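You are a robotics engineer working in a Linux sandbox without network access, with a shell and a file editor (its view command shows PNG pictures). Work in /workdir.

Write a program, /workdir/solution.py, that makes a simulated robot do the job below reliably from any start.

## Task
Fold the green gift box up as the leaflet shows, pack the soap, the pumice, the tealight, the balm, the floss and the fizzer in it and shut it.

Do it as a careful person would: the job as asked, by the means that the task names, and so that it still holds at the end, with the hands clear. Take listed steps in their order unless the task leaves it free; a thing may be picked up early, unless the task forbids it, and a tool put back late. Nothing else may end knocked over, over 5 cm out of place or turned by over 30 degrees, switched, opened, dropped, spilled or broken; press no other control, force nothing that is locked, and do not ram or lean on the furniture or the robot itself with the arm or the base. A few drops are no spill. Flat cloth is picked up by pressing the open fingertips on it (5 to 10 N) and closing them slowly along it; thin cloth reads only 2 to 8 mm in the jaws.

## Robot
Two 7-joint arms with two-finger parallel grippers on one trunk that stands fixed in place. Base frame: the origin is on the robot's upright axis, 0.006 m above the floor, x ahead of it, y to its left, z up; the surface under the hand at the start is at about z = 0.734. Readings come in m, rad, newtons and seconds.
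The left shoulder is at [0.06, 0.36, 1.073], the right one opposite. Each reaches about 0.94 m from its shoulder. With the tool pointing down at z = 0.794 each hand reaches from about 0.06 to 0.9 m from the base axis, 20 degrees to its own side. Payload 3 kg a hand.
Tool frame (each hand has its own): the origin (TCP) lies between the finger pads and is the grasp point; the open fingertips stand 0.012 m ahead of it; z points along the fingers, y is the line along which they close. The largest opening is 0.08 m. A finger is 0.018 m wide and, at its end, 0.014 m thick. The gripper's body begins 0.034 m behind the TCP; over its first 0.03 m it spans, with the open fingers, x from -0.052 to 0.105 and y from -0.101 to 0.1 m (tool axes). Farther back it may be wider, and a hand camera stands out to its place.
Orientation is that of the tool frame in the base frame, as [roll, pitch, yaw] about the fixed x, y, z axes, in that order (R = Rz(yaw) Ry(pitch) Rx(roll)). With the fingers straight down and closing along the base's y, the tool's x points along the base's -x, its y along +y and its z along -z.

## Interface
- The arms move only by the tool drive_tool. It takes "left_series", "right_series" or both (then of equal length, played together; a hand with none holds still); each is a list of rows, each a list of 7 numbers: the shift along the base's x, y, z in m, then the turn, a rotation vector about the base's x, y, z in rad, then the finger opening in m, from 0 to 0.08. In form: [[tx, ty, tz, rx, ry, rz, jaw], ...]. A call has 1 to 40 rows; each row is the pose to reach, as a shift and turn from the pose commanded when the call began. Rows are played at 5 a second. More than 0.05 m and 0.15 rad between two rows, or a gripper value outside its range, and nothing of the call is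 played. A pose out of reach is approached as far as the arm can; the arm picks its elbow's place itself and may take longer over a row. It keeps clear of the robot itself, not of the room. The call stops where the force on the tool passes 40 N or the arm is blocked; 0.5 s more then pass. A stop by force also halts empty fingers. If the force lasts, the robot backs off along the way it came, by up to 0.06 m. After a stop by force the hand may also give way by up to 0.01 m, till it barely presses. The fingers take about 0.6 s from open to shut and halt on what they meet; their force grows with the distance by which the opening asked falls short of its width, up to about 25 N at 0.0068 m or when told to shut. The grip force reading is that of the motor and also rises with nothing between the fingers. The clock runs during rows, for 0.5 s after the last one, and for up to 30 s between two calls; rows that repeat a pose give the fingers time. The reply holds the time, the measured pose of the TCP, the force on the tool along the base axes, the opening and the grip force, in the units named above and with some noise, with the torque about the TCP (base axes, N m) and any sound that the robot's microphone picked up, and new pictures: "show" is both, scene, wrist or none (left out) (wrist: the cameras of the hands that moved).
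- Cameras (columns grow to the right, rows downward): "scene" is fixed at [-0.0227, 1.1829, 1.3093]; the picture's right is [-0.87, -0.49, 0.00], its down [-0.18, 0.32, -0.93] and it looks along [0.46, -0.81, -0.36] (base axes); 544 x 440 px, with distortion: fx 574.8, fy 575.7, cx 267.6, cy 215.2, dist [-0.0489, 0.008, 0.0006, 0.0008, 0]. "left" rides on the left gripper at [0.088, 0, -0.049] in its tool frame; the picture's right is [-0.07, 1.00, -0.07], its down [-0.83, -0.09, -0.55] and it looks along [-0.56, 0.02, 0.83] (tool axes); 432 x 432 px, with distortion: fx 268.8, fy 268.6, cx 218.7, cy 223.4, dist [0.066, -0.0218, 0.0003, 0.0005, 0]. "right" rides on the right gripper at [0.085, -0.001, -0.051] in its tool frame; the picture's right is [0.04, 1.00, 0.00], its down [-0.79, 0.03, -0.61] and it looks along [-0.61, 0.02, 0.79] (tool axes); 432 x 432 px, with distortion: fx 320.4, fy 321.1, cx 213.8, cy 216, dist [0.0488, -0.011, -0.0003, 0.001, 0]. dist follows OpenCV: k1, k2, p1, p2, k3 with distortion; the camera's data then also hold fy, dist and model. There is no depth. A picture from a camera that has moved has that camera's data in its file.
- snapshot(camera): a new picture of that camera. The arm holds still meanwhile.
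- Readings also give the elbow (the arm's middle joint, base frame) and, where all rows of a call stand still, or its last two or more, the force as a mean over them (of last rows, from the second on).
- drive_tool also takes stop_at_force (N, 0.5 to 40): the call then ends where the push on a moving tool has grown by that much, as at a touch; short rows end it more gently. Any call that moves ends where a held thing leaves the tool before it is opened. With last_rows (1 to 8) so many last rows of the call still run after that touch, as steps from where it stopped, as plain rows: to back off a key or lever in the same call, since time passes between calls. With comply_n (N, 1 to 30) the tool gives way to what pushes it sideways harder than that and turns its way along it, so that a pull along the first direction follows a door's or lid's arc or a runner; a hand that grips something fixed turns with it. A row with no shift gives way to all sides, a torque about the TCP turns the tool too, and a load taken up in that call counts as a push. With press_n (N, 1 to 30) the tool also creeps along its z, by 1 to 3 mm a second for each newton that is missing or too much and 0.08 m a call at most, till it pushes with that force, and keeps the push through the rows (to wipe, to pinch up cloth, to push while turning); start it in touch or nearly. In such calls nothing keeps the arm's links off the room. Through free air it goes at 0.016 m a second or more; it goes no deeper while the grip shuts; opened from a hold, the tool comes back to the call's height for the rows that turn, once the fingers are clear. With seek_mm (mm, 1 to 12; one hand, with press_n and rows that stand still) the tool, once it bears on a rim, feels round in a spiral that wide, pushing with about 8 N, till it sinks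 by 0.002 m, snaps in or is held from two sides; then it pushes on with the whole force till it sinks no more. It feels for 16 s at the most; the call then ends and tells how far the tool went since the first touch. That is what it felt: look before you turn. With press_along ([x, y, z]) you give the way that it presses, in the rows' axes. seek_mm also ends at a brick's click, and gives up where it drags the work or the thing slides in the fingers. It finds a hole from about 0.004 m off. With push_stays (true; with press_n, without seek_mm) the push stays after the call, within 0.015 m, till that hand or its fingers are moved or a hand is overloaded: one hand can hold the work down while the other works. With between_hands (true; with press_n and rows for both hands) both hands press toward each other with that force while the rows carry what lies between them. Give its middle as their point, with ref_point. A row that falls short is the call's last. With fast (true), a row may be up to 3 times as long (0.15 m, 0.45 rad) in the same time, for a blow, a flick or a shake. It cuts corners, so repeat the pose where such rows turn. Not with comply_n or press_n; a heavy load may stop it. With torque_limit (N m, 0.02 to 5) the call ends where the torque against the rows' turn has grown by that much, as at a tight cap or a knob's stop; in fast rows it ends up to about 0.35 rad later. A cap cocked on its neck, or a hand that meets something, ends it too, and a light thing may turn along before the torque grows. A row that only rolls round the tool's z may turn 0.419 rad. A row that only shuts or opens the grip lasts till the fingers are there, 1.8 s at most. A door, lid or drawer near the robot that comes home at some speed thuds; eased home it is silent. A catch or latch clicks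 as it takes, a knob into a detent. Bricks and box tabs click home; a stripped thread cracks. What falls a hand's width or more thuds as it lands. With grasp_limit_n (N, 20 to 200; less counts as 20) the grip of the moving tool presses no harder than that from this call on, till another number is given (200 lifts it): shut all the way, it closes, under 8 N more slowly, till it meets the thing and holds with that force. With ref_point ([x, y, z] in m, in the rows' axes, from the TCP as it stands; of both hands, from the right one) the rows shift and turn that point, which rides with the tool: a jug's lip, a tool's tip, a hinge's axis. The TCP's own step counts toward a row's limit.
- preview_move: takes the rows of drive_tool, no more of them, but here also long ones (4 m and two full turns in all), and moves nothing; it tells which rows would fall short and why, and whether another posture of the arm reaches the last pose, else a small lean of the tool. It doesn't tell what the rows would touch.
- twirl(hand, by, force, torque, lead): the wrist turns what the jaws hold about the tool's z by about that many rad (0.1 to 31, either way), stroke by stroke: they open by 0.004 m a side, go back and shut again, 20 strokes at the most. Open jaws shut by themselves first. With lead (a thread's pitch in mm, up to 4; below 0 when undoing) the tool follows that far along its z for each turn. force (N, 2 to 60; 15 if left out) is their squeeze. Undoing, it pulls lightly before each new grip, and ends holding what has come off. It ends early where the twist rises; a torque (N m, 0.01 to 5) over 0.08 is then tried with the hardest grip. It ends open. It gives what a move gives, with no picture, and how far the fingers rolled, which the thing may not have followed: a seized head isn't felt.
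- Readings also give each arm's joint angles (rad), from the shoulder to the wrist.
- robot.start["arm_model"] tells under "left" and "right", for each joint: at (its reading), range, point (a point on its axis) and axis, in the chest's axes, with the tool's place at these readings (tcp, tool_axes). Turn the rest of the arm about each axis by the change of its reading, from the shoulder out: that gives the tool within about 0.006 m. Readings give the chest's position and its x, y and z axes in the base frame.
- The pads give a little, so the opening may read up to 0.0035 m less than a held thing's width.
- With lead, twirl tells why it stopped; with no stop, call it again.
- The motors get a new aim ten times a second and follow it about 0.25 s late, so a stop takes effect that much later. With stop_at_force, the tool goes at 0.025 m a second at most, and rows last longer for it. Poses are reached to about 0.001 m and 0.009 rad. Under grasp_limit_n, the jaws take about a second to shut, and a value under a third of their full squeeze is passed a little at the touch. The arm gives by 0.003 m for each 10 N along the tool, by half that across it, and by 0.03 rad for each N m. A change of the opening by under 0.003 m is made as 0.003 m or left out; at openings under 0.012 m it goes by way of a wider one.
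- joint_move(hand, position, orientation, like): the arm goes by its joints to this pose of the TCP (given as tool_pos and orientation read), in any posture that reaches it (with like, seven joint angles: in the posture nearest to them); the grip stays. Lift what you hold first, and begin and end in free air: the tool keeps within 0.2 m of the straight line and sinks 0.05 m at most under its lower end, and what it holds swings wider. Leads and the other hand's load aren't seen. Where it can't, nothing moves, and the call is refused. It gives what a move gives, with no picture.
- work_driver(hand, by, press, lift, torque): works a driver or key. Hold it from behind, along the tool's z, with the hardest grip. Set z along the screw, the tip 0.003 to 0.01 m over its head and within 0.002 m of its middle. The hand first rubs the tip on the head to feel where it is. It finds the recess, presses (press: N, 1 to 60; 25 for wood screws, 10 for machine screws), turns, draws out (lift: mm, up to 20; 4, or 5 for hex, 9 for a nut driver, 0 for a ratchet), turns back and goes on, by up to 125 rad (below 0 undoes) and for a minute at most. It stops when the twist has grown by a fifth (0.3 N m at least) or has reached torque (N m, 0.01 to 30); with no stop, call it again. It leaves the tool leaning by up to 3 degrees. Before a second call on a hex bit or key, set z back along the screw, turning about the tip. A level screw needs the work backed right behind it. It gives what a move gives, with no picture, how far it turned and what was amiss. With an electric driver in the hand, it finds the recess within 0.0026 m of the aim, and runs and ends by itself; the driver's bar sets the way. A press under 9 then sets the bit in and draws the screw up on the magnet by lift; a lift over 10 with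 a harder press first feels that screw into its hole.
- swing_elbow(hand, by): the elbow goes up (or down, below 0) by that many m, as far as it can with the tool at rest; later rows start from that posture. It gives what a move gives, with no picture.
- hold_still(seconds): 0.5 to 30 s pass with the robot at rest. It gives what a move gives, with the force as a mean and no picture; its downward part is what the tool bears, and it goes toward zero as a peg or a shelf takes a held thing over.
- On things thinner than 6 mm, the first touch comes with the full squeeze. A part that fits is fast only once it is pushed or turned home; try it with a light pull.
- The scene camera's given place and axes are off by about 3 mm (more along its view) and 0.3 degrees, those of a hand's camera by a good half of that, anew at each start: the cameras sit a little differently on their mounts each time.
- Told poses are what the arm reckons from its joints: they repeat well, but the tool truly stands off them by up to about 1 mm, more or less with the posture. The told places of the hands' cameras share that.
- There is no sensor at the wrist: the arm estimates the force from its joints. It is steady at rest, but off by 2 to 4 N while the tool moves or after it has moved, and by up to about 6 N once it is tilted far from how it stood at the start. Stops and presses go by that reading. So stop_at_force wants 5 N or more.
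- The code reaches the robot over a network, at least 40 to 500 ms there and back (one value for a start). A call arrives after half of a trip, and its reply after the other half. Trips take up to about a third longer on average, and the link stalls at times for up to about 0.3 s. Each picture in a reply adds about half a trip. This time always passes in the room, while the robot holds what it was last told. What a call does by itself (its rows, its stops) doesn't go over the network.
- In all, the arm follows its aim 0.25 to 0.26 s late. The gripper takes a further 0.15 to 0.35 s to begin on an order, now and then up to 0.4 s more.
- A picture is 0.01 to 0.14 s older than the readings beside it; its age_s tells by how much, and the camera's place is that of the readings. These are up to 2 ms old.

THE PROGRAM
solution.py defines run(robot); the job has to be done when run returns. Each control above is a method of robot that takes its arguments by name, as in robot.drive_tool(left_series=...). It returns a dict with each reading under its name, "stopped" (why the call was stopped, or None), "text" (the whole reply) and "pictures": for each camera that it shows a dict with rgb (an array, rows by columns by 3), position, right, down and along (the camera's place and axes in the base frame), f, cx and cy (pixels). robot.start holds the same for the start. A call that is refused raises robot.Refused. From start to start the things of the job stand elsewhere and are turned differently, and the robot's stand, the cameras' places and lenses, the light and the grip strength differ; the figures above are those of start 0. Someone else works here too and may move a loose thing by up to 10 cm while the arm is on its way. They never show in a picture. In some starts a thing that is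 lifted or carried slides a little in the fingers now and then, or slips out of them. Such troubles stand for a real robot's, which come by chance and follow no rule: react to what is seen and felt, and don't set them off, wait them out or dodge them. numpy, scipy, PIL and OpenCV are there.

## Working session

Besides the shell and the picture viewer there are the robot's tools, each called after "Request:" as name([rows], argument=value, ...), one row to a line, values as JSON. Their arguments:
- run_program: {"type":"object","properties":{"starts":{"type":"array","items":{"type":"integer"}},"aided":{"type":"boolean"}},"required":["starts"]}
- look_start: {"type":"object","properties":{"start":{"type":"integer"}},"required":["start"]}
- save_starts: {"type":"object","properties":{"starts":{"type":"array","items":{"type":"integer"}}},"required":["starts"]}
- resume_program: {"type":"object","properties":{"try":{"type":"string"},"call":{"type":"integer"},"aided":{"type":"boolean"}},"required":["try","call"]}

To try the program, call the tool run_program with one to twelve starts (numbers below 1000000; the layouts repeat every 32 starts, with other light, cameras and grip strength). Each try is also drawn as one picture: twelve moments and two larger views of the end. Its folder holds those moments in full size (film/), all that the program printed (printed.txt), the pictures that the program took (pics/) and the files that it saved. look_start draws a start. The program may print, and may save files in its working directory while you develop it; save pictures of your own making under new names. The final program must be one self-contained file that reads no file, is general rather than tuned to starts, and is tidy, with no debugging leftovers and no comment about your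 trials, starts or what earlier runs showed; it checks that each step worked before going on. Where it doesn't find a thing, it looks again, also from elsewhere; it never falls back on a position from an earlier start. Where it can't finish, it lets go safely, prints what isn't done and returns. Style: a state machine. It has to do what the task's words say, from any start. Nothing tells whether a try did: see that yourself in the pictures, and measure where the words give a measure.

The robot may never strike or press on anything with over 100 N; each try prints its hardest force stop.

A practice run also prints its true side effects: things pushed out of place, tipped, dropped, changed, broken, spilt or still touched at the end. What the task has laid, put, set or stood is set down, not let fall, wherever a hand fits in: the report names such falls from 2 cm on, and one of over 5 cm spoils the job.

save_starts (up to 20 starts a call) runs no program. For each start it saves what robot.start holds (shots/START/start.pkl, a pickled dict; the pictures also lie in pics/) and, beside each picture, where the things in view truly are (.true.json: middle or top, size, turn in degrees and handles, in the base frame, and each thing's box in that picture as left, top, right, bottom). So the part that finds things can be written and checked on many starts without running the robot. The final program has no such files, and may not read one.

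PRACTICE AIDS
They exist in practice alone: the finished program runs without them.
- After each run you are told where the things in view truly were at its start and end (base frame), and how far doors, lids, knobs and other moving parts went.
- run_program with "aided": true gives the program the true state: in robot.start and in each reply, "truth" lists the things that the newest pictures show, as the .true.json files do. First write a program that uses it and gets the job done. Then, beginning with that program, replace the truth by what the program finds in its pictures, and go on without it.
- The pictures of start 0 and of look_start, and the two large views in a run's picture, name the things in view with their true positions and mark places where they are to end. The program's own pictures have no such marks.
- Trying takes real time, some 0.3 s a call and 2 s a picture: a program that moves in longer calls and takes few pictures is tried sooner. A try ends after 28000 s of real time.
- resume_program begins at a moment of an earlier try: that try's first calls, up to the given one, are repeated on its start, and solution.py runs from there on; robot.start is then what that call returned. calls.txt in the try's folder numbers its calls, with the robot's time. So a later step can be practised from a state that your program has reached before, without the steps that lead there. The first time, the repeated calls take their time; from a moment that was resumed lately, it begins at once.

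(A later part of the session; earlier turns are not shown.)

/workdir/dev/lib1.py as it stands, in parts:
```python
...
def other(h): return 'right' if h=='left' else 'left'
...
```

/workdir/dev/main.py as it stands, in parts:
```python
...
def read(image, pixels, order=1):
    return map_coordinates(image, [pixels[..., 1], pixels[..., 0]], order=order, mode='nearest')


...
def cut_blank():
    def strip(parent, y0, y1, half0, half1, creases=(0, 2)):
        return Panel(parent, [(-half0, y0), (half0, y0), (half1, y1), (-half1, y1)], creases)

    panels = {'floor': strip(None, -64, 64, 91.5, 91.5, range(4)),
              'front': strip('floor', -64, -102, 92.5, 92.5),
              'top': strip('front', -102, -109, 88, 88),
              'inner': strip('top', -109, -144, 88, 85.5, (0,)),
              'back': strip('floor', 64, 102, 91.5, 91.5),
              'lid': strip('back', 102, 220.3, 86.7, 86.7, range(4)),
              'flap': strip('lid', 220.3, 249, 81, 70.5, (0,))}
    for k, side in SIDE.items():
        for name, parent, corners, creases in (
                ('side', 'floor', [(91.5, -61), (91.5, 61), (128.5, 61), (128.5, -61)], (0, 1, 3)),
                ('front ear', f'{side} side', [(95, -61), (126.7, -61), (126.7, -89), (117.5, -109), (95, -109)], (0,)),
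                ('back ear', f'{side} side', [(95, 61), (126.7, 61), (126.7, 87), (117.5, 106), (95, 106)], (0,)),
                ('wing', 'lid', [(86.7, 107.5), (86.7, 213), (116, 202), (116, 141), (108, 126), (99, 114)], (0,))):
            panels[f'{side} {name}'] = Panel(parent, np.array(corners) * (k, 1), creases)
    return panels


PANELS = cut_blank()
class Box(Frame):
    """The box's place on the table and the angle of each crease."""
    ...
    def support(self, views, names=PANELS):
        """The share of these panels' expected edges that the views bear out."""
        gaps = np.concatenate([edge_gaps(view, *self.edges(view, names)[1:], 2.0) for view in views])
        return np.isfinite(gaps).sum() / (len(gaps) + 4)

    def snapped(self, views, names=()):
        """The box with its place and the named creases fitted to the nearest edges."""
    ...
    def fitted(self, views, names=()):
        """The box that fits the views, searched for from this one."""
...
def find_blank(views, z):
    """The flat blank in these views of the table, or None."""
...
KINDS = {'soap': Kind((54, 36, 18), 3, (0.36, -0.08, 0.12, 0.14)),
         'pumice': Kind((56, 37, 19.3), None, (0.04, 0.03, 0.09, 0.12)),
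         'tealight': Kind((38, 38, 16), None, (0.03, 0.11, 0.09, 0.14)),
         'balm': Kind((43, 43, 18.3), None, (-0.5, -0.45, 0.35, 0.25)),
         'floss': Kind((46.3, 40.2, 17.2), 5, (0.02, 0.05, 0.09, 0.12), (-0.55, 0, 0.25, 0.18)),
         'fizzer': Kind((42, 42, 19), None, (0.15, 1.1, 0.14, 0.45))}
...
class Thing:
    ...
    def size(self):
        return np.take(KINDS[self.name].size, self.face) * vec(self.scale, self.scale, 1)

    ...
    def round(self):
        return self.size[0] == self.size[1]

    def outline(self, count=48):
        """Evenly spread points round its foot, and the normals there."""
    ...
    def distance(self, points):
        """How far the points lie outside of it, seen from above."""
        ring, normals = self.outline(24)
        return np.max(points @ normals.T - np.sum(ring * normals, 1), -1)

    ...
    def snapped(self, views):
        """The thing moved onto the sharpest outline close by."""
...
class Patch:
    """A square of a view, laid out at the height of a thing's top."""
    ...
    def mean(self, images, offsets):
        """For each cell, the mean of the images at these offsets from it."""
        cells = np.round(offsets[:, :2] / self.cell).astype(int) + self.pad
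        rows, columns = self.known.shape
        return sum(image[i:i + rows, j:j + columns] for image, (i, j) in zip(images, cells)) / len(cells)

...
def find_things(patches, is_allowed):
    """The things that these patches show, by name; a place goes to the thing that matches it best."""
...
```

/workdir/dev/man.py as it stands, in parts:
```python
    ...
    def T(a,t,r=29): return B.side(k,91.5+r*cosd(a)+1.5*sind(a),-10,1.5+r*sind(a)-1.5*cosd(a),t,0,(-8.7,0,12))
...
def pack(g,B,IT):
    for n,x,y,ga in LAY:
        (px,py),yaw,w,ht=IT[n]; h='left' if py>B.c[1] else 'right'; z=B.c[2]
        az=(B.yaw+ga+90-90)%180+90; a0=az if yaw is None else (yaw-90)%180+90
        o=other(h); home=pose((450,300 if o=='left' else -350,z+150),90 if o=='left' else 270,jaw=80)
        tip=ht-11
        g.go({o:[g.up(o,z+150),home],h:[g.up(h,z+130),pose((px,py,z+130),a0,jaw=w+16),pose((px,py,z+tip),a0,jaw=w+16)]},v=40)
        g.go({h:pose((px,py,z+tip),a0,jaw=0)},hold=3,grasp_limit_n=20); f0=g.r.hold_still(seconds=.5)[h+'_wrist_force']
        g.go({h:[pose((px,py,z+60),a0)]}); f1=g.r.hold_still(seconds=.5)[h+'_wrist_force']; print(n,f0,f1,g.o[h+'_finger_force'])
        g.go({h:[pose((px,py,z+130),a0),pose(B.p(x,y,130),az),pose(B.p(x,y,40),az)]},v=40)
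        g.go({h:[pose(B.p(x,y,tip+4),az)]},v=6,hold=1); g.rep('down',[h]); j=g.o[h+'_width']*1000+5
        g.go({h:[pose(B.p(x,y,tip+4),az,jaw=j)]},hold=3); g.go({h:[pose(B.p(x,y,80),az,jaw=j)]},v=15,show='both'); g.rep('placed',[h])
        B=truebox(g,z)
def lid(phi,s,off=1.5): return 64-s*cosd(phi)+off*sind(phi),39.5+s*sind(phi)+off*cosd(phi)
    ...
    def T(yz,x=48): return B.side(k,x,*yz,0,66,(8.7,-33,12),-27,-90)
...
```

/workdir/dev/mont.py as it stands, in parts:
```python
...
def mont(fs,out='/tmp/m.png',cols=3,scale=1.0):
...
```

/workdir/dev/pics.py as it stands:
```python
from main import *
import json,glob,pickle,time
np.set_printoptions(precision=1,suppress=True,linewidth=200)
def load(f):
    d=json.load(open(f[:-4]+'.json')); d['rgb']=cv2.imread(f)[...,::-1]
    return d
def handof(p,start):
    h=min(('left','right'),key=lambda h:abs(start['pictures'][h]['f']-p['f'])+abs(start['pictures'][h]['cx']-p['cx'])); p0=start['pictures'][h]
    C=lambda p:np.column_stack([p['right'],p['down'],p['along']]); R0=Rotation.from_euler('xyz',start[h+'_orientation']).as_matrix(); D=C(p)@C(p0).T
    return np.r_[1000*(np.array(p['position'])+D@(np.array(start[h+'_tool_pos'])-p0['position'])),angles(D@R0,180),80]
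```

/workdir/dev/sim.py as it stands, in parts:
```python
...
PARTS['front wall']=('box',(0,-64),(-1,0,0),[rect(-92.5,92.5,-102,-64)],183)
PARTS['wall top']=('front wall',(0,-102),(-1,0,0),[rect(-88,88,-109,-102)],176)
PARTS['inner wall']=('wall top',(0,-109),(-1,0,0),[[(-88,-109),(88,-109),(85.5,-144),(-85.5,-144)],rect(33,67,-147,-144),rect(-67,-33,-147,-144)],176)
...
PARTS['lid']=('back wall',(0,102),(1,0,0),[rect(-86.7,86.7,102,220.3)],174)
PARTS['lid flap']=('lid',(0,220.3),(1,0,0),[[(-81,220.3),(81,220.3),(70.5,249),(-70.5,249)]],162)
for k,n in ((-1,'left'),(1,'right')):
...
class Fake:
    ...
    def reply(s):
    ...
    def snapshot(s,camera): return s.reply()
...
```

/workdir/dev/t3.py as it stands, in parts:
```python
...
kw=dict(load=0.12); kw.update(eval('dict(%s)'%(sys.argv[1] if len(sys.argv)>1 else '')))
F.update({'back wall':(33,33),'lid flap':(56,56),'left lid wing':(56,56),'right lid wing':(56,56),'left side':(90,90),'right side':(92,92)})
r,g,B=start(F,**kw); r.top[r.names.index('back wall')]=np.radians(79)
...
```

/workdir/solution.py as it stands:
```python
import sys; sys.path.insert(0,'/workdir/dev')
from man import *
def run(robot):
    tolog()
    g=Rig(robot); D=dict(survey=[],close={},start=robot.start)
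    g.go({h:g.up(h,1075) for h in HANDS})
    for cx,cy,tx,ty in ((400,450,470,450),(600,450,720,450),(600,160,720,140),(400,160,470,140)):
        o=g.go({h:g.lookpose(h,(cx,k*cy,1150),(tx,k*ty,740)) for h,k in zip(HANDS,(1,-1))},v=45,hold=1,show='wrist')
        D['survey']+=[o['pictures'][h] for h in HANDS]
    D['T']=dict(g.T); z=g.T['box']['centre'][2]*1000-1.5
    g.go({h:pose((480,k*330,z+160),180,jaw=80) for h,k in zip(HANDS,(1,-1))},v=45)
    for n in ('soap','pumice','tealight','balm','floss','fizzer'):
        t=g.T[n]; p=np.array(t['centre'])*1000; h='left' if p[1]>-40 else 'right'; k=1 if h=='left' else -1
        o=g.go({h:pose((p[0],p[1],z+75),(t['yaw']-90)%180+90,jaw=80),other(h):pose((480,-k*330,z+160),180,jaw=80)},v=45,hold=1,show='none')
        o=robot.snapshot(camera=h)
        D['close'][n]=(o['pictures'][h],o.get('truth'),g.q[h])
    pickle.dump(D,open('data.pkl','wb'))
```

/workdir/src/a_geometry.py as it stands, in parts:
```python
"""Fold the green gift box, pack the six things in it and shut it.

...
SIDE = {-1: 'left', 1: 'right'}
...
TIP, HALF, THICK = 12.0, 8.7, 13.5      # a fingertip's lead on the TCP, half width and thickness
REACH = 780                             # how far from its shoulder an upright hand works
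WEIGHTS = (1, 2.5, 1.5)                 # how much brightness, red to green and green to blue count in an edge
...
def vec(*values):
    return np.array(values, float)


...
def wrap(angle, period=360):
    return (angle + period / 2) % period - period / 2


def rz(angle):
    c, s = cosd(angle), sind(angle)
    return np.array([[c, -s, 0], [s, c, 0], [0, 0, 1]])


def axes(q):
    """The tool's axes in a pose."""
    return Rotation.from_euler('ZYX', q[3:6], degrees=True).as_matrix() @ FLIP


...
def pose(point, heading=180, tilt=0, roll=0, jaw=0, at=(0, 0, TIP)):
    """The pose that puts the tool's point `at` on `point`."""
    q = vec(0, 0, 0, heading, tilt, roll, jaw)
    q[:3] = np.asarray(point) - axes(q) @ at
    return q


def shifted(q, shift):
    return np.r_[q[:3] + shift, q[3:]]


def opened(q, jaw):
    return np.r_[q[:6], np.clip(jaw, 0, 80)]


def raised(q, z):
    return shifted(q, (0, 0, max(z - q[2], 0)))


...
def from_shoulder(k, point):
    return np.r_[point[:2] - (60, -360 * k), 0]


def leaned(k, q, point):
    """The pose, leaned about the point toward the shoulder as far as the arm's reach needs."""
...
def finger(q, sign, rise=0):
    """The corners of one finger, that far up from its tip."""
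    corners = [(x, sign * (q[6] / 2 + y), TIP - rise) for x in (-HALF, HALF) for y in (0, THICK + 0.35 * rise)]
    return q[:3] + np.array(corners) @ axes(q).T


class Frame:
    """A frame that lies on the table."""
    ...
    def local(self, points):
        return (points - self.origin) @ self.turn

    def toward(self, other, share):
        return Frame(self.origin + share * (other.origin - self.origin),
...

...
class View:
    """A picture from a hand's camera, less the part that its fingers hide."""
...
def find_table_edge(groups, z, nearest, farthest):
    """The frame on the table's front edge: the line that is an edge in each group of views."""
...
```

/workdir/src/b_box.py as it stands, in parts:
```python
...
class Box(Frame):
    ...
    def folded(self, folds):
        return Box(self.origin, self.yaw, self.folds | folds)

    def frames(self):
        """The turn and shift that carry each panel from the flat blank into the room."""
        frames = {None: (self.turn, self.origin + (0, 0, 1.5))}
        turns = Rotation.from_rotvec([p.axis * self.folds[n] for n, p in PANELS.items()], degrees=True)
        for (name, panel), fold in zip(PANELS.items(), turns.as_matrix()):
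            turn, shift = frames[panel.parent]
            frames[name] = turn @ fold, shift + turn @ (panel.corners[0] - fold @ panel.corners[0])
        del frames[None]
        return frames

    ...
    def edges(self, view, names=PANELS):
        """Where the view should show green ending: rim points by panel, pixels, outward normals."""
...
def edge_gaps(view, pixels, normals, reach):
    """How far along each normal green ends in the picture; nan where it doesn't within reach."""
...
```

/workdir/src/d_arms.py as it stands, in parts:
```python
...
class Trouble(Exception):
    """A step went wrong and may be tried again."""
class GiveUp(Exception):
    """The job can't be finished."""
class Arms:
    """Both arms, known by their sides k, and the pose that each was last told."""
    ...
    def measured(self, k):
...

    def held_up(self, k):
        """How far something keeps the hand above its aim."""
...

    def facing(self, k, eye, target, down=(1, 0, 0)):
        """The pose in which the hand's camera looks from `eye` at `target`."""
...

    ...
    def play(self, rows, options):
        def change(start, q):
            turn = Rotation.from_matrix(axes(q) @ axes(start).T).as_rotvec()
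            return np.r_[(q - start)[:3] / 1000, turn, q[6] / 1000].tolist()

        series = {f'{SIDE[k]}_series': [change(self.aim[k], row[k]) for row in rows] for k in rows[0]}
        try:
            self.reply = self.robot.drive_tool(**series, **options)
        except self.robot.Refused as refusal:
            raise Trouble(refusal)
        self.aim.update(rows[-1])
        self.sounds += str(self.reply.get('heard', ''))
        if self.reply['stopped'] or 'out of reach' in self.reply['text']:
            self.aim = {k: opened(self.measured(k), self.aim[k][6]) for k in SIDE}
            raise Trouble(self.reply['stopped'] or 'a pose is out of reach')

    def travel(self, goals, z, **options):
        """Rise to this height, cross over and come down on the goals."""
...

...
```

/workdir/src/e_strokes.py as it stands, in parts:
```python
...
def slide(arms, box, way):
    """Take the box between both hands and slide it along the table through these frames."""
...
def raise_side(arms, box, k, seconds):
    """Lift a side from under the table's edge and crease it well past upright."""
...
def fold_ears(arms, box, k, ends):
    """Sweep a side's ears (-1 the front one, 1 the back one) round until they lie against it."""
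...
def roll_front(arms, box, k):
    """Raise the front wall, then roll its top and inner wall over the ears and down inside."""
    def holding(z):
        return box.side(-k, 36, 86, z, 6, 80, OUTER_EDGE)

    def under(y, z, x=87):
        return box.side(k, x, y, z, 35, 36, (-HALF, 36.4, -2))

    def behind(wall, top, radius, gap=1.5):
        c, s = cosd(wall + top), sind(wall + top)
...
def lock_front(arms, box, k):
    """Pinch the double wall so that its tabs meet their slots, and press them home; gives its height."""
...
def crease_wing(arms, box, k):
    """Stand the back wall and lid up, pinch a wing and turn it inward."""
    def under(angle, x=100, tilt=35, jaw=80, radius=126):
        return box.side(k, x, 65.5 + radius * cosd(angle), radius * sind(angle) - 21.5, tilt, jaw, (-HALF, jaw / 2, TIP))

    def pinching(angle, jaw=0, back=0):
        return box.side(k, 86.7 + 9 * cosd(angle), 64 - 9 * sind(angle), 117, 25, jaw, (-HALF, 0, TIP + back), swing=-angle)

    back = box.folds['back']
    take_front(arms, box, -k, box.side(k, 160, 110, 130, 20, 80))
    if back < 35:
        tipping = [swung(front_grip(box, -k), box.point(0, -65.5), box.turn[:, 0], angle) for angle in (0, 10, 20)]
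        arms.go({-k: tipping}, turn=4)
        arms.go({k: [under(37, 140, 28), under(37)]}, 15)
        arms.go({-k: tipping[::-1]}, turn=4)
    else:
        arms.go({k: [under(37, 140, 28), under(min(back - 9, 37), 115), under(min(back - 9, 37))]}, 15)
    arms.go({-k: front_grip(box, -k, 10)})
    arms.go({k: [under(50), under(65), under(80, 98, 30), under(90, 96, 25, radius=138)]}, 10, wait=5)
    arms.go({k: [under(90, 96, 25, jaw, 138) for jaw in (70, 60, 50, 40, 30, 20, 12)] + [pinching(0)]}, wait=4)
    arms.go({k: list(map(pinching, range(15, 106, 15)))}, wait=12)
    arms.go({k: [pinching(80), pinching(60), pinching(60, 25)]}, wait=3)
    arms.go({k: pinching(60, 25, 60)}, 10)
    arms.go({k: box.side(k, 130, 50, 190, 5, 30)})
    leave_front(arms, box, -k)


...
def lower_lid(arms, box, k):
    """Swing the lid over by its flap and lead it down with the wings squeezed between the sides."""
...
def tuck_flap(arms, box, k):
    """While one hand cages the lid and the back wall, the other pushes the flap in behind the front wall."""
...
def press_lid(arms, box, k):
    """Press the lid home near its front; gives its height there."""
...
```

```bash
cd /workdir && sed -i 's/for x in (-HALF, HALF) for y in (0, THICK/for x in (-HALF, 0, HALF) for y in (0, THICK/; s/"""The corners of one finger, that far up from its tip."""/"""Points round one finger, that far up from its tip."""/; s/^REACH = 780 /REACH = 785 /' src/a_geometry.py && cat > src/f_handling.py <<'E'
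# ---------------------------------------------------------------- handling the things

SLOTS = {'soap': (49, -17, 43), 'pumice': (9, 26, 3), 'tealight': (50, 36, 133),     # x, y and the line of the jaws,
         'balm': (-37, 34, 48), 'floss': (-10, -28, 179), 'fizzer': (-60, -8, 111)}  # with room for the fingers
GRIP_HEIGHT = 6     # of the fingertips above a thing's foot


def fingers(q, rise=0):
    return np.r_[finger(q, -1, rise), finger(q, 1, rise)]


def room_among(things, points):
    """The least distance from each set of points to any of the things."""
    return np.min([thing.distance(points).min(-1) for thing in things] + [np.full(points.shape[:-2], 99)], 0)


def room_for_fingers(box, points):
    """The least distance from each set of points to the upper edges of the open box's walls and back ears."""
    x, y, _ = np.moveaxis(box.local(points), -1, 0)
    return np.min([89 - abs(x), y + 55.5, 80 - y, np.maximum(44 - abs(x), 59.5 - y)], (0, -1))


def room_for_lid(box, points):
    """The least distance from each set of points to where the wings, the flap and the back wall go."""
    x, y, _ = np.moveaxis(box.local(points), -1, 0)
    return np.min([85 - abs(x), y + 52.3, 59.5 - y], (0, -1))


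def is_inside(box, place):
    x, y, _ = box.local(place)
    return box.folds['front'] > 60 and abs(x) < 91 and -64 < y < 90


def width_of(thing, heading):
    return np.ptp(thing.outline()[0] @ rz(heading)[:, 1])


def choose_grip(k, thing, others, box, lengthwise):
    """The best pose in which to take the thing; long things across, or also lengthwise if that is allowed."""
    ahead = 180 + np.degrees(np.arctan2(*from_shoulder(k, thing.place)[1::-1]))
    turns = range(0, 360, 10 if thing.round else 90 if lengthwise and thing.flat else 180)
    choices = []
    for turn, play in itertools.product(turns, (18, 8)):
        heading = ahead + wrap(thing.yaw + turn - ahead)
        width, tips = width_of(thing, heading), thing.place + (0, 0, thing.size[2] - min(thing.size) + GRIP_HEIGHT)
        q = leaned(k, pose(tips, heading, jaw=width + play), tips)
        q = shifted(q, (0, 0, max(0, thing.place[2] + 3 - fingers(q)[:, 2].min())))
        camera = q[:3] + np.array([(105, y, -31) for y in (-15, 0, 15)]) @ axes(q).T
        height = camera[:, 2].min() - thing.place[2]
        rooms = [8, room_among(others, fingers(q, 12)), height - 8, max(height - 22, room_among(others, camera))]
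        if is_inside(box, thing.place):
            rooms.append(room_for_fingers(box, fingers(q, 26)))
        elif box.is_begun():
            rooms.append(box.distance(fingers(q, 26)).min())
        bite = thing.place[2] + thing.size[2] - fingers(opened(q, width))[:, 2].max()
        if abs(heading - ahead) < 150:
            choices.append((min(rooms) + bite / 2 + play / 4 - width / 4 - abs(heading - 180 - 45 * k) / 60, len(choices), q))
    return max(choices)[2]


def choose_slot(thing, others, box):
    """The thing as it is to lie in the box: near its slot, or else wherever it and the fingers have room."""
    x, y, line = SLOTS[thing.name]
    near = itertools.product(np.arange(x - 6, x + 7), np.arange(y - 6, y + 7))
    places = np.array([box.point(*xy, 3) for xy in (*near, *itertools.product(range(-68, 69, 4), range(-36, 45, 4)))])
    off = np.linalg.norm(places - box.point(x, y, 3), axis=1)
    choices = []
    for turn in range(-90, 90, 6):
        laid = replace(thing, place=np.zeros(3), yaw=box.yaw + line + 90 + turn)
        q = pose((0, 0, GRIP_HEIGHT), laid.yaw, jaw=laid.size[1])
        ring, low, high = (places[:, None] + points for points in (laid.outline(24)[0], fingers(q, 8), fingers(q, 26)))
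        room = np.minimum(room_among(others, ring), room_for_lid(box, ring))
        room = np.min([room, room_for_fingers(box, high), np.maximum(room_among(others, low), room - 8)], 0)
        score = np.minimum(room, 4) - 3 * np.tanh((off + abs(turn) / 3) / 9)
        choices.append((score.max(), turn, replace(laid, place=places[score.argmax()], score=room[score.argmax()])))
    return max(choices)[2]


def lift_way(box, k, place):
    """Where a carried thing's foot passes between this place and the box's side, clear of walls and lid."""
    x, y, _ = box.local(place)
    if not box.is_begun():
        return [box.point(x, y, 32)]
    if abs(x) < 150 and y < 90:
        return [box.point(x, y, 54), box.point(k * 140, 0, 54)]
    return [box.point(x, y, 32)] + [box.point(k * max(k * x, 240), y, 32), box.point(k * 240, 20, 32)] * int(y > 20)


E
cat > src/g_job.py <<'E'
# ---------------------------------------------------------------- the job

SURVEY = ((340, 450, 450), (600, 450, 720), (600, 160, 720), (450, 160, 460))   # a camera's x and y, and the x it faces
OVER_EDGE, ON_TABLE, TURNING = 25, 108, 140     # how far behind the table's edge the box is worked on
SIDES = ('left side', 'right side')
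EARS = ('left front ear', 'left back ear', 'right front ear', 'right back ear')
FRONT = ('front', 'top', 'inner')
LID = ('back', 'lid', 'flap', 'left wing', 'right wing')


class Job:
    """The state machine. A state looks, does what is still to do and returns the state to go on with."""

    def __init__(self, robot):
        self.arms, self.tries = Arms(robot), Counter()
        self.table, self.edge, self.box, self.things = 736.0, None, None, {}
        self.edge_views, self.edge_range, self.carrying = [], [200, 660], None
        self.to_do = ['fold the box', 'pack the things', 'shut the box']

    def run(self):
        state = self.find_box
        try:
            while state:
                try:
                    state = state()
                except Trouble as trouble:
                    print(f'{state.__name__}: {trouble}')
                    self.let_go()
                    self.insist(state.__name__.replace('_', ' '), 12 if state == self.pack else 6)
        except GiveUp as reason:
            self.let_go()
            print(f"Could not {reason}. Not done: {', '.join(self.to_do)}.")

    def may_try(self, what, times):
        self.tries[what] += 1
        return self.tries[what] <= times

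    def insist(self, what, times):
        if not self.may_try(what, times):
            raise GiveUp(what)

    # -- states

    def find_box(self):
        views = self.survey()
        self.box = find_blank(views, self.table)
        if self.box is None:
            raise Trouble('the flat box is not to be seen')
        self.table = self.box.origin[2]
        self.edge_views, self.edge_range[1] = [views[:2], views[2:]], self.box.origin[0]
        return self.feel_table

    def feel_table(self):
        """Feel for table just behind the edge that was seen, and for air just before it."""
        self.edge = find_table_edge(self.edge_views, self.table, *self.edge_range)
        self.note_things(sum(self.edge_views, []), 0.35)

        def room(k, x):
            point = self.edge.point(k * x, -5)[None]
            return min(room_among(self.things.values(), point), self.box.distance(point)[0], 45) - abs(x - 200) / 100

        spots = {k: max(range(120, 380, 10), key=lambda x: room(k, x)) for k in SIDE}

        def probe(y):
            self.arms.travel({k: self.edge.side(k, x, y, 25) for k, x in spots.items()}, self.table + 60)
            for z, step in ((8, 6), (-5, 2.5)):
                self.arms.go({k: self.edge.side(k, x, y, z) for k, x in spots.items()}, step, wait=1)
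            return np.array([self.arms.held_up(k) for k in SIDE])

        behind = probe(-5)
        if behind.min() < 1.5:
            self.edge_range[0] = self.edge.origin[0] + 4
        elif probe(-24).max() > 1.5:
            self.edge_range[1] = self.edge.origin[0] - 4
        else:
            self.table = self.edge.origin[2] = self.box.origin[2] = self.table + behind.mean() - 5
            return self.raise_sides
        raise Trouble("the table's edge is not where it was seen")

    def raise_sides(self):
        self.see_box([name for name in SIDES + EARS if self.box.folds[name]])
        for k, side in SIDE.items():
            name = f'{side} side'
            if self.box.folds[name] < (84, 80, 76, 65)[self.tries[name]]:
                if self.is_ready(OVER_EDGE):
                    self.insist(f'raise the {name}', 3)
                    self.tries[name] += 1
                    self.box = self.box.folded({name: 90, f'{side} front ear': -30, f'{side} back ear': -30})
                    raise_side(self.arms, self.box, k, 9 * self.tries[name])
                return self.raise_sides
        return self.turn_ears

    def turn_ears(self):
        self.see_box(SIDES + EARS)
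        for k, side in reversed(SIDE.items()):
            ears = {end: name for end, name in ((-1, f'{side} front ear'), (1, f'{side} back ear'))
                    if self.box.folds[name] < 62}
            if ears:
                if self.is_ready(ON_TABLE):
                    self.insist(f'turn the {side} ears in', 3)
                    self.box = self.box.folded(dict.fromkeys(ears.values(), 85))
                    fold_ears(self.arms, self.box, k, list(ears))
                return self.turn_ears
        self.slide_box(self.way_to(ON_TABLE))
        return self.fold_front

    def fold_front(self):
        self.see_box(SIDES + FRONT if self.box.folds['front'] else SIDES)
        if self.box.folds['front'] > 80 and self.box.folds['top'] + self.box.folds['inner'] > 150:
            return self.seat_tabs
        if self.is_ready(ON_TABLE):
            self.insist('fold the front wall', 3)
            self.box = self.box.folded({'front': 90, 'top': 75, 'inner': 103})
            roll_front(self.arms, self.box, -1)
        return self.fold_front

    def seat_tabs(self):
        self.insist("seat the front wall's tabs", 5)
        height = lock_front(self.arms, self.box, (-1) ** self.tries["seat the front wall's tabs"])
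        if 'click' not in self.arms.sounds and height > 41.5:
            return self.fold_front
        self.box = self.box.folded(dict.fromkeys(FRONT + SIDES + ('left front ear', 'right front ear'), 90))
        return self.crease_lid

    def crease_lid(self):
        self.see_box(LID if self.box.folds['back'] else ())
        for k, name in ((1, 'right wing'), (-1, 'left wing'), (-1, 'flap')):
            if self.box.folds[name] < 30:
                self.insist(f'crease the {name}', 3)
                box, self.box = self.box, self.box.folded({name: 56, 'back': 33 if name == 'flap' else 44})
                (crease_flap if name == 'flap' else crease_wing)(self.arms, box, k)
                return self.crease_lid
        self.to_do = ['pack the things', 'shut the box']
        return self.pack

    def pack(self):
        self.see_contents(self.see_box(LID))
        for name in KINDS:
            if not self.is_packed(name):
                self.insist(f'pack the {name}', 8)
                self.move_thing(name, [], into_box=True)
                return self.pack
        self.to_do = ['shut the box']
        return self.shut

    def shut(self):
        self.insist('shut the lid', 4)
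        box, self.box = self.box, self.box.folded(dict.fromkeys(LID, 90))
        self.arms.go(self.arms.aim, grasp_limit_n=200)
        lower_lid(self.arms, box, 1)
        tuck_flap(self.arms, box, 1)
        press_lid(self.arms, box, 1)
        return self.check_lid

    def check_lid(self):
        self.see_box(LID)
        if self.box.folds['back'] + self.box.folds['lid'] < 176:
            raise GiveUp('shut the lid')
        print('The box is folded, packed and shut.')
        return None

    # -- looking

    def survey(self):
        """Views of the whole table; each survey is taken from a little elsewhere."""
        self.tries['survey'] += 1
        aside = 40 * ((self.tries['survey'] - 1) % 3)
        self.arms.go({k: raised(q, self.table + 330) for k, q in self.arms.aim.items()})
        views = []
        for x, y, target in SURVEY:
            self.arms.go({k: self.arms.facing(k, (x, -k * (y + aside), self.table + 410), (target, -k * y, self.table))
                          for k in SIDE}, 45)
            views += self.arms.look()
        return views

    def is_on_table(self, places):
        depth = self.edge.local(places)[..., 1]
        return (depth > 0) & (depth < 520)

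    def note_things(self, views, least_score):
        middles = [view.eye + view.axes[:, 2] * (self.table - view.eye[2]) / view.axes[2, 2] for view in views]
        patches = [Patch(view, middle, 300) for view, middle in zip(views, middles)]
        found = {name: thing for name, thing in find_things(patches, self.is_on_table).items() if thing.score > least_score}
        self.things.update(found)
        return found

    def see_box(self, names):
        """Look at the box from both sides, and update its place and the named creases."""
        for lift in (0, 50, 100):
            frame = Frame(self.box.point(0, 50), self.edge.yaw)
            self.arms.travel({k: leaned(k, frame.side(k, 110, 0, 195 + lift, 0, 80), frame.origin) for k in SIDE},
                             self.table + 110)
            views = self.arms.look()
            box = self.box.fitted(views, names)
            moved = np.linalg.norm(box.origin - self.box.origin)
            self.box = Box((*box.origin[:2], self.table), box.yaw, box.folds)
            if box.support(views) > 0.45 and moved < 30:
                return views
        raise Trouble("the box doesn't look as it should")

    def see_contents(self, views):
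        patches = [Patch(view, self.box.point(0, 10, 3), 120) for view in views]
        found = find_things(patches, lambda places: np.all(np.abs(self.box.local(places)[..., :2] - (0, 13)) < (91, 77), -1))
        self.contents = {name: thing.snapped(views) for name, thing in found.items()}
        self.things.update(self.contents)

    def is_packed(self, name):
        return name in self.contents

    def hand_for(self, place):
        return min(SIDE, key=lambda k: np.linalg.norm(from_shoulder(k, place)))

    def look_down(self, place):
        """One hand's view from right above this place, while the other hand stands aside."""
        k = self.hand_for(place)
        q = pose((*place[:2], self.table + 215), 180 + 90 * k, -20, 0, 80, self.arms.mounts[k][0])
        self.arms.travel({k: leaned(k, q, place), -k: self.edge.side(-k, 400, 150, 195, 0, 80)}, self.table + 140)
        return self.arms.look([k])[0]

    def see_thing(self, name):
        """Where the thing lies now: where it was last seen, or wherever a new survey shows it."""
        for _ in range(4):
            if name in self.things:
                last = self.things[name]
                floor = vec(*last.place[:2], self.table + 3 * is_inside(self.box, last.place))
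                view = self.look_down(floor)
                found = find_things([Patch(view, floor, 150)], self.is_on_table)
                self.things.update({other: thing for other, thing in found.items() if not is_inside(self.box, thing.place)})
                if name in found:
                    self.things[name] = found[name].snapped([view])
                    if np.linalg.norm(found[name].place - floor) < 30:
                        return self.things[name]
                    continue
            self.note_things(self.survey(), 0.35)
        raise Trouble(f'the {name} is not to be seen')

    # -- making room

    def way_to(self, depth):
        """Frames that lead the box square to the table's edge; a reversed box only half way round."""
        turn = wrap(self.box.yaw + 90)
        goal = Frame(self.edge.point(0, depth), self.edge.yaw)
        if abs(turn) > 100:
            goal = Frame(self.edge.point(0, TURNING), -90 + 90 * np.sign(turn))
        return [self.box.toward(goal, share) for share in np.linspace(0, 1, 11)]

    def room_from_work(self, places, way):
        """How far these places lie outside of where the hands work and where the box is to slide."""
        x, y, _ = self.edge.local(places).T
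        rooms = [np.maximum(abs(x) - 245, y - 400)]
        for frame in way:
            x, y, _ = frame.local(places).T
            rooms += [Box(frame.origin, frame.yaw, self.box.folds).distance(places) - 42, np.hypot(abs(x) - 145, y - 25) - 62]
        return np.min(rooms, 0)

    def is_ready(self, depth):
        """Whether the box stands at this depth with room round it; if not, takes one step toward that."""
        way = self.way_to(depth)
        if len(self.things) < len(KINDS) and self.may_try('find all the things', 2):
            self.note_things(self.survey(), 0.35)
            return False
        in_the_way = [thing for thing in self.things.values() if self.room_from_work(thing.place, way) < 0]
        if in_the_way:
            name = min(in_the_way, key=lambda thing: thing.place[0]).name
            self.insist(f'put the {name} aside', 6)
            self.move_thing(name, way)
            return False
        x, y, _ = way[-1].local(self.box.origin)
        slack = 1 if depth == OVER_EDGE else 3
        if abs(x) < 15 and abs(y) < 5 * slack and abs(wrap(self.box.yaw - self.edge.yaw)) < 2 * slack:
            return True
        self.slide_box(way)
        return False

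    def slide_box(self, way):
        self.insist('slide the box into place', 12)
        slide(self.arms, self.box, way)
        self.box = Box(way[-1].origin, way[-1].yaw, self.box.folds)

    def free_place(self, k, thing, others, way):
        places = np.array([self.edge.point(k * x, y) for x in range(260, 580, 15) for y in range(80, 340, 15)])
        ends = [-400, 400] + [other.place[1] for other in self.things.values()]
        rooms = [self.room_from_work(places, way) - 20, (room_among(others, places[:, None]) - 70) / 2,
                 REACH - 60 - np.array([np.linalg.norm(from_shoulder(k, place)) for place in places]),
                 places[:, 1] - min(ends), max(ends) - places[:, 1]]
        return places[np.argmax(np.minimum(rooms, 0).sum(0) - np.linalg.norm(places - thing.place, axis=1) / 30)]

    # -- carrying

    def move_thing(self, name, way, into_box=False):
        """Carry the thing into the box, or else to a free place from which it can be packed."""
        thing = self.see_thing(name)
        k, others = self.hand_for(thing.place), [other for other in self.things.values() if other.name != name]
        grip = choose_grip(k, thing, others, self.box, True)
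        across = thing.round or abs(wrap(grip[3] - thing.yaw, 180)) < 10
        if into_box and thing.flat and across and np.abs(grip[4:6]).max() < 1:
            laid = choose_slot(thing, [other for other in others if is_inside(self.box, other.place)], self.box)
            goal = pose(laid.place + (0, 0, GRIP_HEIGHT), 180 + wrap(laid.yaw, 180))
        else:
            laid = replace(thing, place=self.free_place(k, thing, others, way))
            goal = opened(shifted(grip, laid.place - thing.place), 0)
        self.take(k, thing, grip)
        self.arms.go({k: [opened(shifted(grip, point - thing.place), 0) for point in lift_way(self.box, k, thing.place)]
                      + [shifted(goal, point - laid.place) for point in lift_way(self.box, k, laid.place)[::-1]]}, 24)
        self.set_down(k, goal, 5 if is_inside(self.box, laid.place) else 16)
        self.things[name] = laid

    def take(self, k, thing, grip):
        self.arms.travel({k: shifted(grip, (0, 0, 55))}, self.table + 130)
        seen = find_things([Patch(self.arms.look([k])[0], thing.place, 70)], self.is_on_table).get(thing.name)
        if seen is None or np.linalg.norm(seen.place - thing.place) > 12:
            raise Trouble(f'the {thing.name} is no longer under the hand')
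        self.arms.go({k: shifted(grip, (0, 0, 36))}, 12)
        self.arms.go({k: grip}, 6)
        self.arms.go({k: opened(grip, 0)}, wait=3, grasp_limit_n=20)
        if abs(self.arms.measured(k)[6] + 1 - width_of(thing, grip[3])) > 6:
            self.arms.go({k: grip}, wait=2)
            raise Trouble(f'the {thing.name} is not in the grip as it should be')
        self.carrying = k, thing

    def set_down(self, k, goal, play):
        self.arms.go({k: shifted(goal, (0, 0, -0.5))}, 4, wait=1)
        jaw = self.arms.measured(k)[6] + play
        self.arms.go({k: opened(self.arms.aim[k], jaw)}, wait=3)
        self.carrying = None
        self.arms.go({k: opened(shifted(goal, (0, 0, 60)), jaw)}, 15, grasp_limit_n=200)

    def let_go(self):
        """Set down what is carried, open the hands and draw them clear."""
        raise GiveUp('go on')


def run(robot):
    Job(robot).run()
E
cat > dev/shim.py <<'E'
import sys,pickle,os,time,traceback
import main
from main import *
np.set_printoptions(precision=1,suppress=True,linewidth=220)
NAME={'front wall':'front','wall top':'top','inner wall':'inner','back wall':'back','lid flap':'flap','left lid wing':'left wing','right lid wing':'right wing'}
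def ab(n): return ''.join(w[0] for w in n.split()) if ' ' in n else n[:2]
class Done(BaseException): pass
class Spy:
    def __init__(s,r,n=0):
        s.r=r; s.n=n; s.T={}; s.fresh={}; s.Refused=r.Refused; s.start=r.start; s.peak={'left':0,'right':0}; s.note(r.start); s.det=open('detail.txt','w',buffering=1); s.where=''
    def note(s,o):
        s.t=o.get('time',0)
        for t in o.get('truth') or []:
            n=t['name'].replace('green gift box ','').replace('green gift ',''); n=NAME.get(n,n); s.T[n]=s.fresh[n]=t
    def __getattr__(s,name):
        def f(**kw):
            s.n+=1; o=getattr(s.r,name)(**kw); s.note(o)
            if name!='snapshot':
                for h in s.peak: s.peak[h]=max(s.peak[h],np.linalg.norm(o[h+'_wrist_force']))
                if 'heard' in o: print('   heard',s.n,o['heard'])
                if 'out of reach' in o['text']: print('   REACH',s.n,[l for l in o['text'].split('\n') if 'out of reach' in l])
            return o
        return f
def run(robot,until=None,resume=None,film=(),stop_on_trouble=False):
    sys.stdout=open('log.txt','w',buffering=1)
    if resume:
        D=pickle.load(open(f'/workdir/runs/{resume[0]}/states.pkl','rb'))[resume[1]]; spy=Spy(robot,resume[1])
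        job=Job.__new__(Job); job.__dict__.update(pickle.loads(D['job'])); job.arms=Arms.__new__(Arms); job.arms.__dict__.update(pickle.loads(D['arms'])); job.arms.robot=spy; job.arms.reply=robot.start
    else: spy=Spy(robot); job=Job(spy)
    states={}; looks=[]
    def truthline():
        b=spy.T.get('box'); return ' '.join(f"{ab(n)}{t['now']:.0f}" for n,t in spy.fresh.items() if 'now' in t and abs(t['now'])>1.5)+(f" {b['centre']} {b['yaw']} {b['tilt']}" if b else '')
    def wrapstate(name):
        f=getattr(Job,name)
        def g(self):
            if name==until: raise Done
            states[spy.n]=dict(state=name,job=pickle.dumps({k:v for k,v in self.__dict__.items() if k not in('arms','edge_views','views')}),arms=pickle.dumps({k:v for k,v in self.arms.__dict__.items() if k not in('robot','reply','seen')}))
            print(f'> {name} call {spy.n} t {spy.t:.0f}'); return f(self)
        g.__name__=name; setattr(Job,name,g)
    for n in STATES:
        if hasattr(Job,n): wrapstate(n)
    def after(owner,name,post):
        f=getattr(owner,name)
        def g(*a,**k):
            pre=job.box; r=f(*a,**k); post(r,pre,*a); return r
        setattr(owner,name,g)
    def sawbox(views,pre,self,names=(),*a):
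        b=self.box; t=spy.T.get('box'); s=f'  box sup {b.support(views):.2f}'
        s+=f" err {(b.origin-1000*np.array(t['centre']))[:2]} {wrap(b.yaw-t['yaw']):.1f}" if t else ''
        print(s,'at',self.edge.local(b.origin)[:2].round(),f'{wrap(b.yaw-self.edge.yaw):.0f}',' '.join(f"{ab(n)} {b.folds[n]:.0f}"+(f"/{spy.T[n]['now']:.0f}" if n in spy.fresh else '') for n in PANELS if n in names))
    after(Job,'see_box',sawbox)
    look=Arms.look
    def lookx(self,sides=SIDE):
        pics=[]; snap=spy.snapshot; n0=spy.n; old=spy.fresh; spy.fresh={}
        def sn(camera): o=snap(camera=camera); pics.append((o['pictures'][camera],self.measured(-1 if camera=='left' else 1))); return o
        spy.snapshot=sn; r=look(self,sides); del spy.snapshot
        if pics: looks.append(dict(n=spy.n,by=sys._getframe(1).f_code.co_name,hands=[q for p,q in pics],sides=list(sides),box=job.box,T=dict(spy.T),fresh=list(spy.fresh),table=job.table,names=sys._getframe(1).f_locals.get('names'),thing=sys._getframe(1).f_locals.get('thing') or sys._getframe(2).f_locals.get('name')))
        else: spy.fresh=old
        return r
    Arms.look=lookx
    def err(t):
        u=spy.T.get(t.name)
        return f"{t.name[:4]} {t.score:.2f}"+(f" e{(t.place-1000*np.array(u['centre']))[:2]}"+('' if t.round else f" {wrap(t.yaw-u['yaw'],180):.0f}")+f" w{t.size[1]-1000*u['size'][1]:.0f}"+(f" TILT{u['tilt']}" if u['tilt']>2 else '') if u else f' {t.place[:2].round()}')
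    after(Job,'see_thing',lambda t,*a:print('  saw',err(t),'' if t.flat else t.face))
    after(Job,'see_contents',lambda r,*a:job.contents and print('  in:',*[err(t)+f' r{room_for_lid(job.box,t.outline()[0]):.0f};' for t in ([job.contents[n] for n in KINDS if n in job.contents][-1 if len(job.contents)<6 else 0:])]))
    after(main,'choose_slot',lambda t,*a:print('  slot',job.box.local(t.place)[:2]-SLOTS[t.name][:2],f'room {t.score:.1f}'))
    after(Job,'feel_table',lambda r,*a:print(f'  table {job.table:.1f}',spy.T['box']['foot_top_z'] if spy.T else '',job.edge.origin[0],round(job.edge.yaw,1),[f'{t.score:.2f}' for t in job.things.values()]))
    def stroke(owner,name):
        f=getattr(owner,name)
        def g(*a,**k):
            spy.peak={'left':0,'right':0}; spy.where=name
            try: r=f(*a,**k)
            finally: spy.where=''
            print(f'  {name}',a[2] if len(a)>2 and isinstance(a[2],int) else '',f"F {spy.peak['left']:.0f} {spy.peak['right']:.0f}",'' if r is None else np.round(r,1)); return r
        setattr(owner,name,g)
    for n in STROKES:
        if hasattr(main,n): stroke(main,n)
    for n in ('set_down',): stroke(Job,n)
    play=Arms.play
    def playx(self,rows,options):
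        if spy.where in film: spy.fresh={}; options=dict(options,show='both')
        try: play(self,rows,options)
        finally: print(spy.n,sys._getframe(2).f_code.co_name,sys._getframe(2).f_lineno,*[f"|{(self.measured(k)-self.aim[k])[:3]} F{np.round(self.reply[h+'_wrist_force']).astype(int)} w{self.measured(k)[6]:.1f}" for k,h in SIDE.items()],truthline() if spy.where in film else '',file=spy.det)
    Arms.play=playx
    if stop_on_trouble:
        def lg(self): spy.fresh={}; self.arms.look(); spy.snapshot(camera='scene'); print('  at',spy.n,truthline()); raise Done
        Job.let_go=lg
    if resume: Job.find_box=getattr(Job,D['state'])
    try: job.run()
    except Done: pass
    except Exception: traceback.print_exc(file=sys.stdout)
    print('end',spy.n,round(spy.t),'cpu',round(time.process_time()))
    pickle.dump(states,open('states.pkl','wb')); pickle.dump(looks,open('looks.pkl','wb'))
STATES='find_box feel_table raise_sides turn_ears fold_front seat_tabs crease_lid pack shut check_lid'.split()
STROKES='slide raise_side fold_ears roll_front lock_front crease_wing crease_flap lower_lid tuck_flap press_lid'.split()
E
cat > dev/use <<'E'
#!/bin/bash
cd /workdir; dev/mk
printf "import sys; sys.path.insert(0,'/workdir/dev')\nimport shim\ndef run(robot): shim.run(robot,%s)\n" "$1" > solution.py
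cd dev; python -c "import shim"; python -m pyflakes main.py 2>/dev/null
E
chmod +x dev/use; dev/use "stop_on_trouble=True"; cat /tmp/lay2?.txt
```

```text
688
2.8 ['floss'] [('soap', -8, 24, 164), ('pumice', 42, 33, 128), ('tealight', 17, -24, 166), ('balm', -51, 34, 50), ('floss', -42, -21, 149), ('fizzer', 59, -9, 65)]
2.7 [] [('soap', -6, 18, 15), ('pumice', 42, 32, 131), ('tealight', 17, -29, 20), ('balm', -54, 26, 55), ('floss', -43, -25, 0), ('fizzer', 60, -9, 66)]
2.7 ['floss'] [('soap', -8, 24, 164), ('pumice', 41, 33, 128), ('tealight', 17, -24, 168), ('balm', 60, -9, 66), ('floss', -42, -21, 149), ('fizzer', -51, 32, 51)]
720
2.9 [] [('soap', -5, -21, 179), ('pumice', -54, -12, 62), ('tealight', 51, 37, 133), ('balm', -41, 32, 159), ('floss', 49, -16, 44), ('fizzer', 6, 33, 135)]
2.8 [] [('soap', -7, -20, 4), ('pumice', -55, -13, 56), ('tealight', 51, 36, 133), ('balm', -41, 33, 159), ('floss', 49, -16, 43), ('fizzer', 6, 35, 122)]
2.7 [] [('soap', -4, -21, 0), ('pumice', -54, -10, 68), ('tealight', 51, 37, 134), ('balm', -41, 33, 160), ('floss', 50, -16, 134), ('fizzer', 6, 34, 134)]
```

```bash
cd /workdir && python - <<'E'
s=open('src/f_handling.py').read()
a=s.index("SLOTS ="); b=s.index("GRIP_HEIGHT =")
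s=s[:a]+"""SLOTS = {'soap': (-5, -21, 179), 'pumice': (-54, -12, 62), 'tealight': (51, 37, 133),   # x, y and the jaws' line,
         'balm': (-41, 32, 159), 'floss': (49, -16, 44), 'fizzer': (6, 33, 135)}        # with room for the fingers
"""+s[b:]
open('src/f_handling.py','w').write(s)
s=open('src/b_box.py').read()
s=s.replace('''    def frames(self''','''    def is_begun(self):
        return any(self.folds.values())

    def frames(self''')
open('src/b_box.py','w').write(s)
E
dev/use "stop_on_trouble=True"
```

```text
(no output)
```

Request:
run_program(starts=[2], aided=true)

```text
start 2: the program ran to its end; ended at 152 s after 94 calls; force stops 0; side effects: gift is still touched; gift back is still touched; gift left side is still touched; picture: runs/045_start2/film.png
truly, at the start (base frame, m): green gift box middle [0.565, -0.05, 0.744], turned -91.0 degrees; soap middle [0.594, -0.245, 0.751], turned -68.0 degrees; green gift box inside top [0.567, -0.05, 0.745], turned -91.0 degrees; pumice middle [0.498, -0.224, 0.752], turned -56.0 degrees; tealight middle [0.531, -0.448, 0.751], turned 33.0 degrees; balm middle [0.578, 0.2, 0.752], turned -120.0 degrees; floss middle [0.712, 0.224, 0.751], turned -158.0 degrees; fizzer middle [0.531, 0.302, 0.752], turned -125.0 degrees; green gift box right front ear middle [0.479, -0.159, 0.744], turned to 0.0 degrees (shut 90.0, open 0.0); green gift box right side middle [0.563, -0.161, 0.744], turned to 0.0 degrees (shut 90.0, open 0.0); green gift box front wall middle [0.482, -0.049, 0.744], turned to -0.0 degrees (shut 90.0, open 0.0); green gift box wall top middle [0.459, -0.048, 0.744], turned to -0.0 degrees (shut 90.0, open 0.0); green gift box inner wall middle [0.437, -0.048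, 0.744], turned to 0.0 degrees (shut 90.0, open 0.0); green gift box right back ear middle [0.645, -0.162, 0.744], turned to 0.0 degrees (shut 90.0, open 0.0); green gift box left front ear middle [0.482, 0.062, 0.744], turned to 0.0 degrees (shut 90.0, open 0.0); green gift box left side middle [0.567, 0.061, 0.744], turned to 0.0 degrees (shut 90.0, open 0.0)
truly, at the end (base frame, m): green gift box middle [0.421, 0.0, 0.744], turned -91.0 degrees; green gift box inside top [0.423, 0.0, 0.745], turned -91.0 degrees; balm middle [0.618, 0.284, 0.752], turned -120.0 degrees; floss middle [0.723, 0.265, 0.751], turned -158.0 degrees; fizzer middle [0.531, 0.302, 0.752], turned -125.0 degrees; green gift box left side middle [0.423, 0.078, 0.758], turned to 133.8 degrees (shut 90.0, open 0.0); green gift box back wall middle [0.504, -0.002, 0.744], turned to 0.0 degrees (shut 90.0, open 0.0); green gift box left front ear middle [0.338, 0.08, 0.757], turned to -0.0 degrees (shut 90.0, open 0.0); green gift box right side middle [0.419, -0.111, 0.744], turned to 0.0 degrees (shut 90.0, open 0.0); green gift box right back ear middle [0.501, -0.112, 0.744], turned to 0.0 degrees (shut 90.0, open 0.0); green gift box left back ear middle [0.505, 0.077, 0.757], turned to -0.1 degrees (shut 90.0, open 0.0); green gift box front wall middle [0.338, 0.002, 0.744], turned to 0.0 degrees (shut 90.0, open 0.0); green gift box lid middle [0.582, -0.004, 0.744], turned to 0.0 degrees (shut 90.0, open 0.0); green gift box wall top middle [0.315, 0.002, 0.744], turned to -0.0 degrees (shut 90.0, open 0.0); green gift box right lid wing middle [0.583, -0.104, 0.744], turned to 0.0 degrees (shut 90.0, open 0.0); green gift box right front ear middle [0.335, -0.109, 0.744], turned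 to 0.0 degrees (shut 90.0, open 0.0)
truly, parts that move: green gift box right front ear turns from 90 (shut) to 0 (open) degrees: 0 at the start, 0 to 0 on the way, 0 at the end; green gift box right side turns from 90 (shut) to 0 (open) degrees: 0 at the start, -0.1 to 0 on the way, 0 at the end; green gift box front wall turns from 90 (shut) to 0 (open) degrees: -0 at the start, -0 to -0 on the way, 0 at the end; green gift box wall top turns from 90 (shut) to 0 (open) degrees: -0 at the start, -0 to -0 on the way, -0 at the end; green gift box inner wall turns from 90 (shut) to 0 (open) degrees: 0 at the start, 0 to 0 on the way, 0 at the end; green gift box right back ear turns from 90 (shut) to 0 (open) degrees: 0 at the start, 0 to 0 on the way, 0 at the end; green gift box left front ear turns from 90 (shut) to 0 (open) degrees: 0 at the start, 0 to 0 on the way, -0 at the end; green gift box left side turns from 90 (shut) to 0 (open) degrees: 0 at the start, -0.1 to 133.8 on the way, 133.8 at the end
```

```bash
cd /workdir && dev/l
```

```text
== 045_start2/
> find_box call 0 t 0
> feel_table call 13 t 0
  table 742.2 [0.742, 0.745] 394.5 -91.8 ['0.99', '0.97', '0.96', '0.89', '0.88', '0.73']
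> raise_sides call 19 t 26
  box sup 0.40 err [-1.3 -1.3] -0.2 at [ 46. 171.] 1 
  saw pumi 0.99 e[-0.5 -2.4] 0 w-1 
  set_down  F 2 2 
> raise_sides call 33 t 49
  box sup 0.48 err [-1.5 -1.2] -0.2 at [ 46. 171.] 1 
  saw balm 0.90 e[-0.2 -1.1] w-1 
  set_down  F 4 1 
> raise_sides call 47 t 72
  box sup 0.47 err [-1.7 -1.3] -0.2 at [ 46. 170.] 1 
  saw soap 0.90 e[-1.  -3.1] -0 w-1 
  set_down  F 1 1 
> raise_sides call 61 t 94
  box sup 0.55 err [-1.5 -1.2] -0.2 at [ 46. 170.] 1 
  saw flos 0.77 e[-0.4 -0.7] -0 w-2 
  set_down  F 3 1 
> raise_sides call 75 t 117
  box sup 0.50 err [-1.3 -1.2] -0.2 at [ 46. 171.] 1 
  slide  F 9 11 
> raise_sides call 84 t 134
  box sup 0.34 err [-1.4 -0.4] 0.0 at [-0. 24.] -0 
   REACH 91 ['left hand out of reach, approached as far as the arm can: row 5 (row 5: the arm would meet the other arm; short by 0.003 m and 0.052 rad)']
raise_sides: a pose is out of reach
  at 94 ls134 [0.421, 0.0, 0.744] -91.0 0
end 94 0 cpu 7
```

```bash
cd /workdir/dev && cat >> pics.py <<'E'
def looks(run):
    L=pickle.load(open(f'/workdir/runs/{run}/looks.pkl','rb'))
    for l in L:
        l['files']=[f"/workdir/runs/{run}/pics/{l['n']-len(l['sides'])+1+i:03d}_{SIDE[k]}.png" for i,k in enumerate(l['sides'])]
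    return L
def views(l): return [View(load(f),q) for f,q in zip(l['files'],l['hands'])]
def overlay(f,v,b,sc=1.4):
    im=cv2.resize(cv2.imread(f),None,fx=sc,fy=sc,interpolation=cv2.INTER_CUBIC); _,px,nr=b.edges(v); g=edge_gaps(v,px,nr,2.0)
    for p,a in zip(px,g): cv2.circle(im,tuple(np.int32((p+.5)*sc)),1,(0,255,255) if np.isfinite(a) else (0,0,255),-1)
    return im
E
ls ../runs/045_start2/pics | head -40 | tr '\n' ' '; python - <<'E'
from pics import *; from mont import mont
L=[l for l in looks('045_start2') if l['by']=='see_box']; print([l['n'] for l in L]); l=L[-1]; V=views(l); b=l['box'].fitted(V); print(b.origin,b.support(V))
mont([overlay(f,v,b) for f,v in zip(l['files'],V)],cols=2)
E
```

```text
000_left.json 000_left.png 000_right.json 000_right.png 000_scene.json 000_scene.png 003_left.json 003_left.png 004_right.json 004_right.png 007_left.json 007_left.png 008_right.json 008_right.png 010_left.json 010_left.png 011_right.json 011_right.png 013_left.json 013_left.png 014_right.json 014_right.png 025_left.json 025_left.png 026_right.json 026_right.png 028_right.json 028_right.png 031_right.json 031_right.png 042_left.json 042_left.png 043_right.json 043_right.png 046_left.json 046_left.png 048_left.json 048_left.png 060_left.json 060_left.png [22, 36, 50, 64, 78, 87]Traceback (most recent call last):
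  File "<stdin>", line 2, in <module>
  File "/workdir/dev/pics.py", line 16, in views
    def views(l): return [View(load(f),q) for f,q in zip(l['files'],l['hands'])]
                               ~~~~^^^
  File "/workdir/dev/pics.py", line 5, in load
    d=json.load(open(f[:-4]+'.json')); d['rgb']=cv2.imread(f)[...,::-1]
                ~~~~^^^^^^^^^^^^^^^^
FileNotFoundError: [Errno 2] No such file or directory: '/workdir/runs/045_start2/pics/086_left.json'
```

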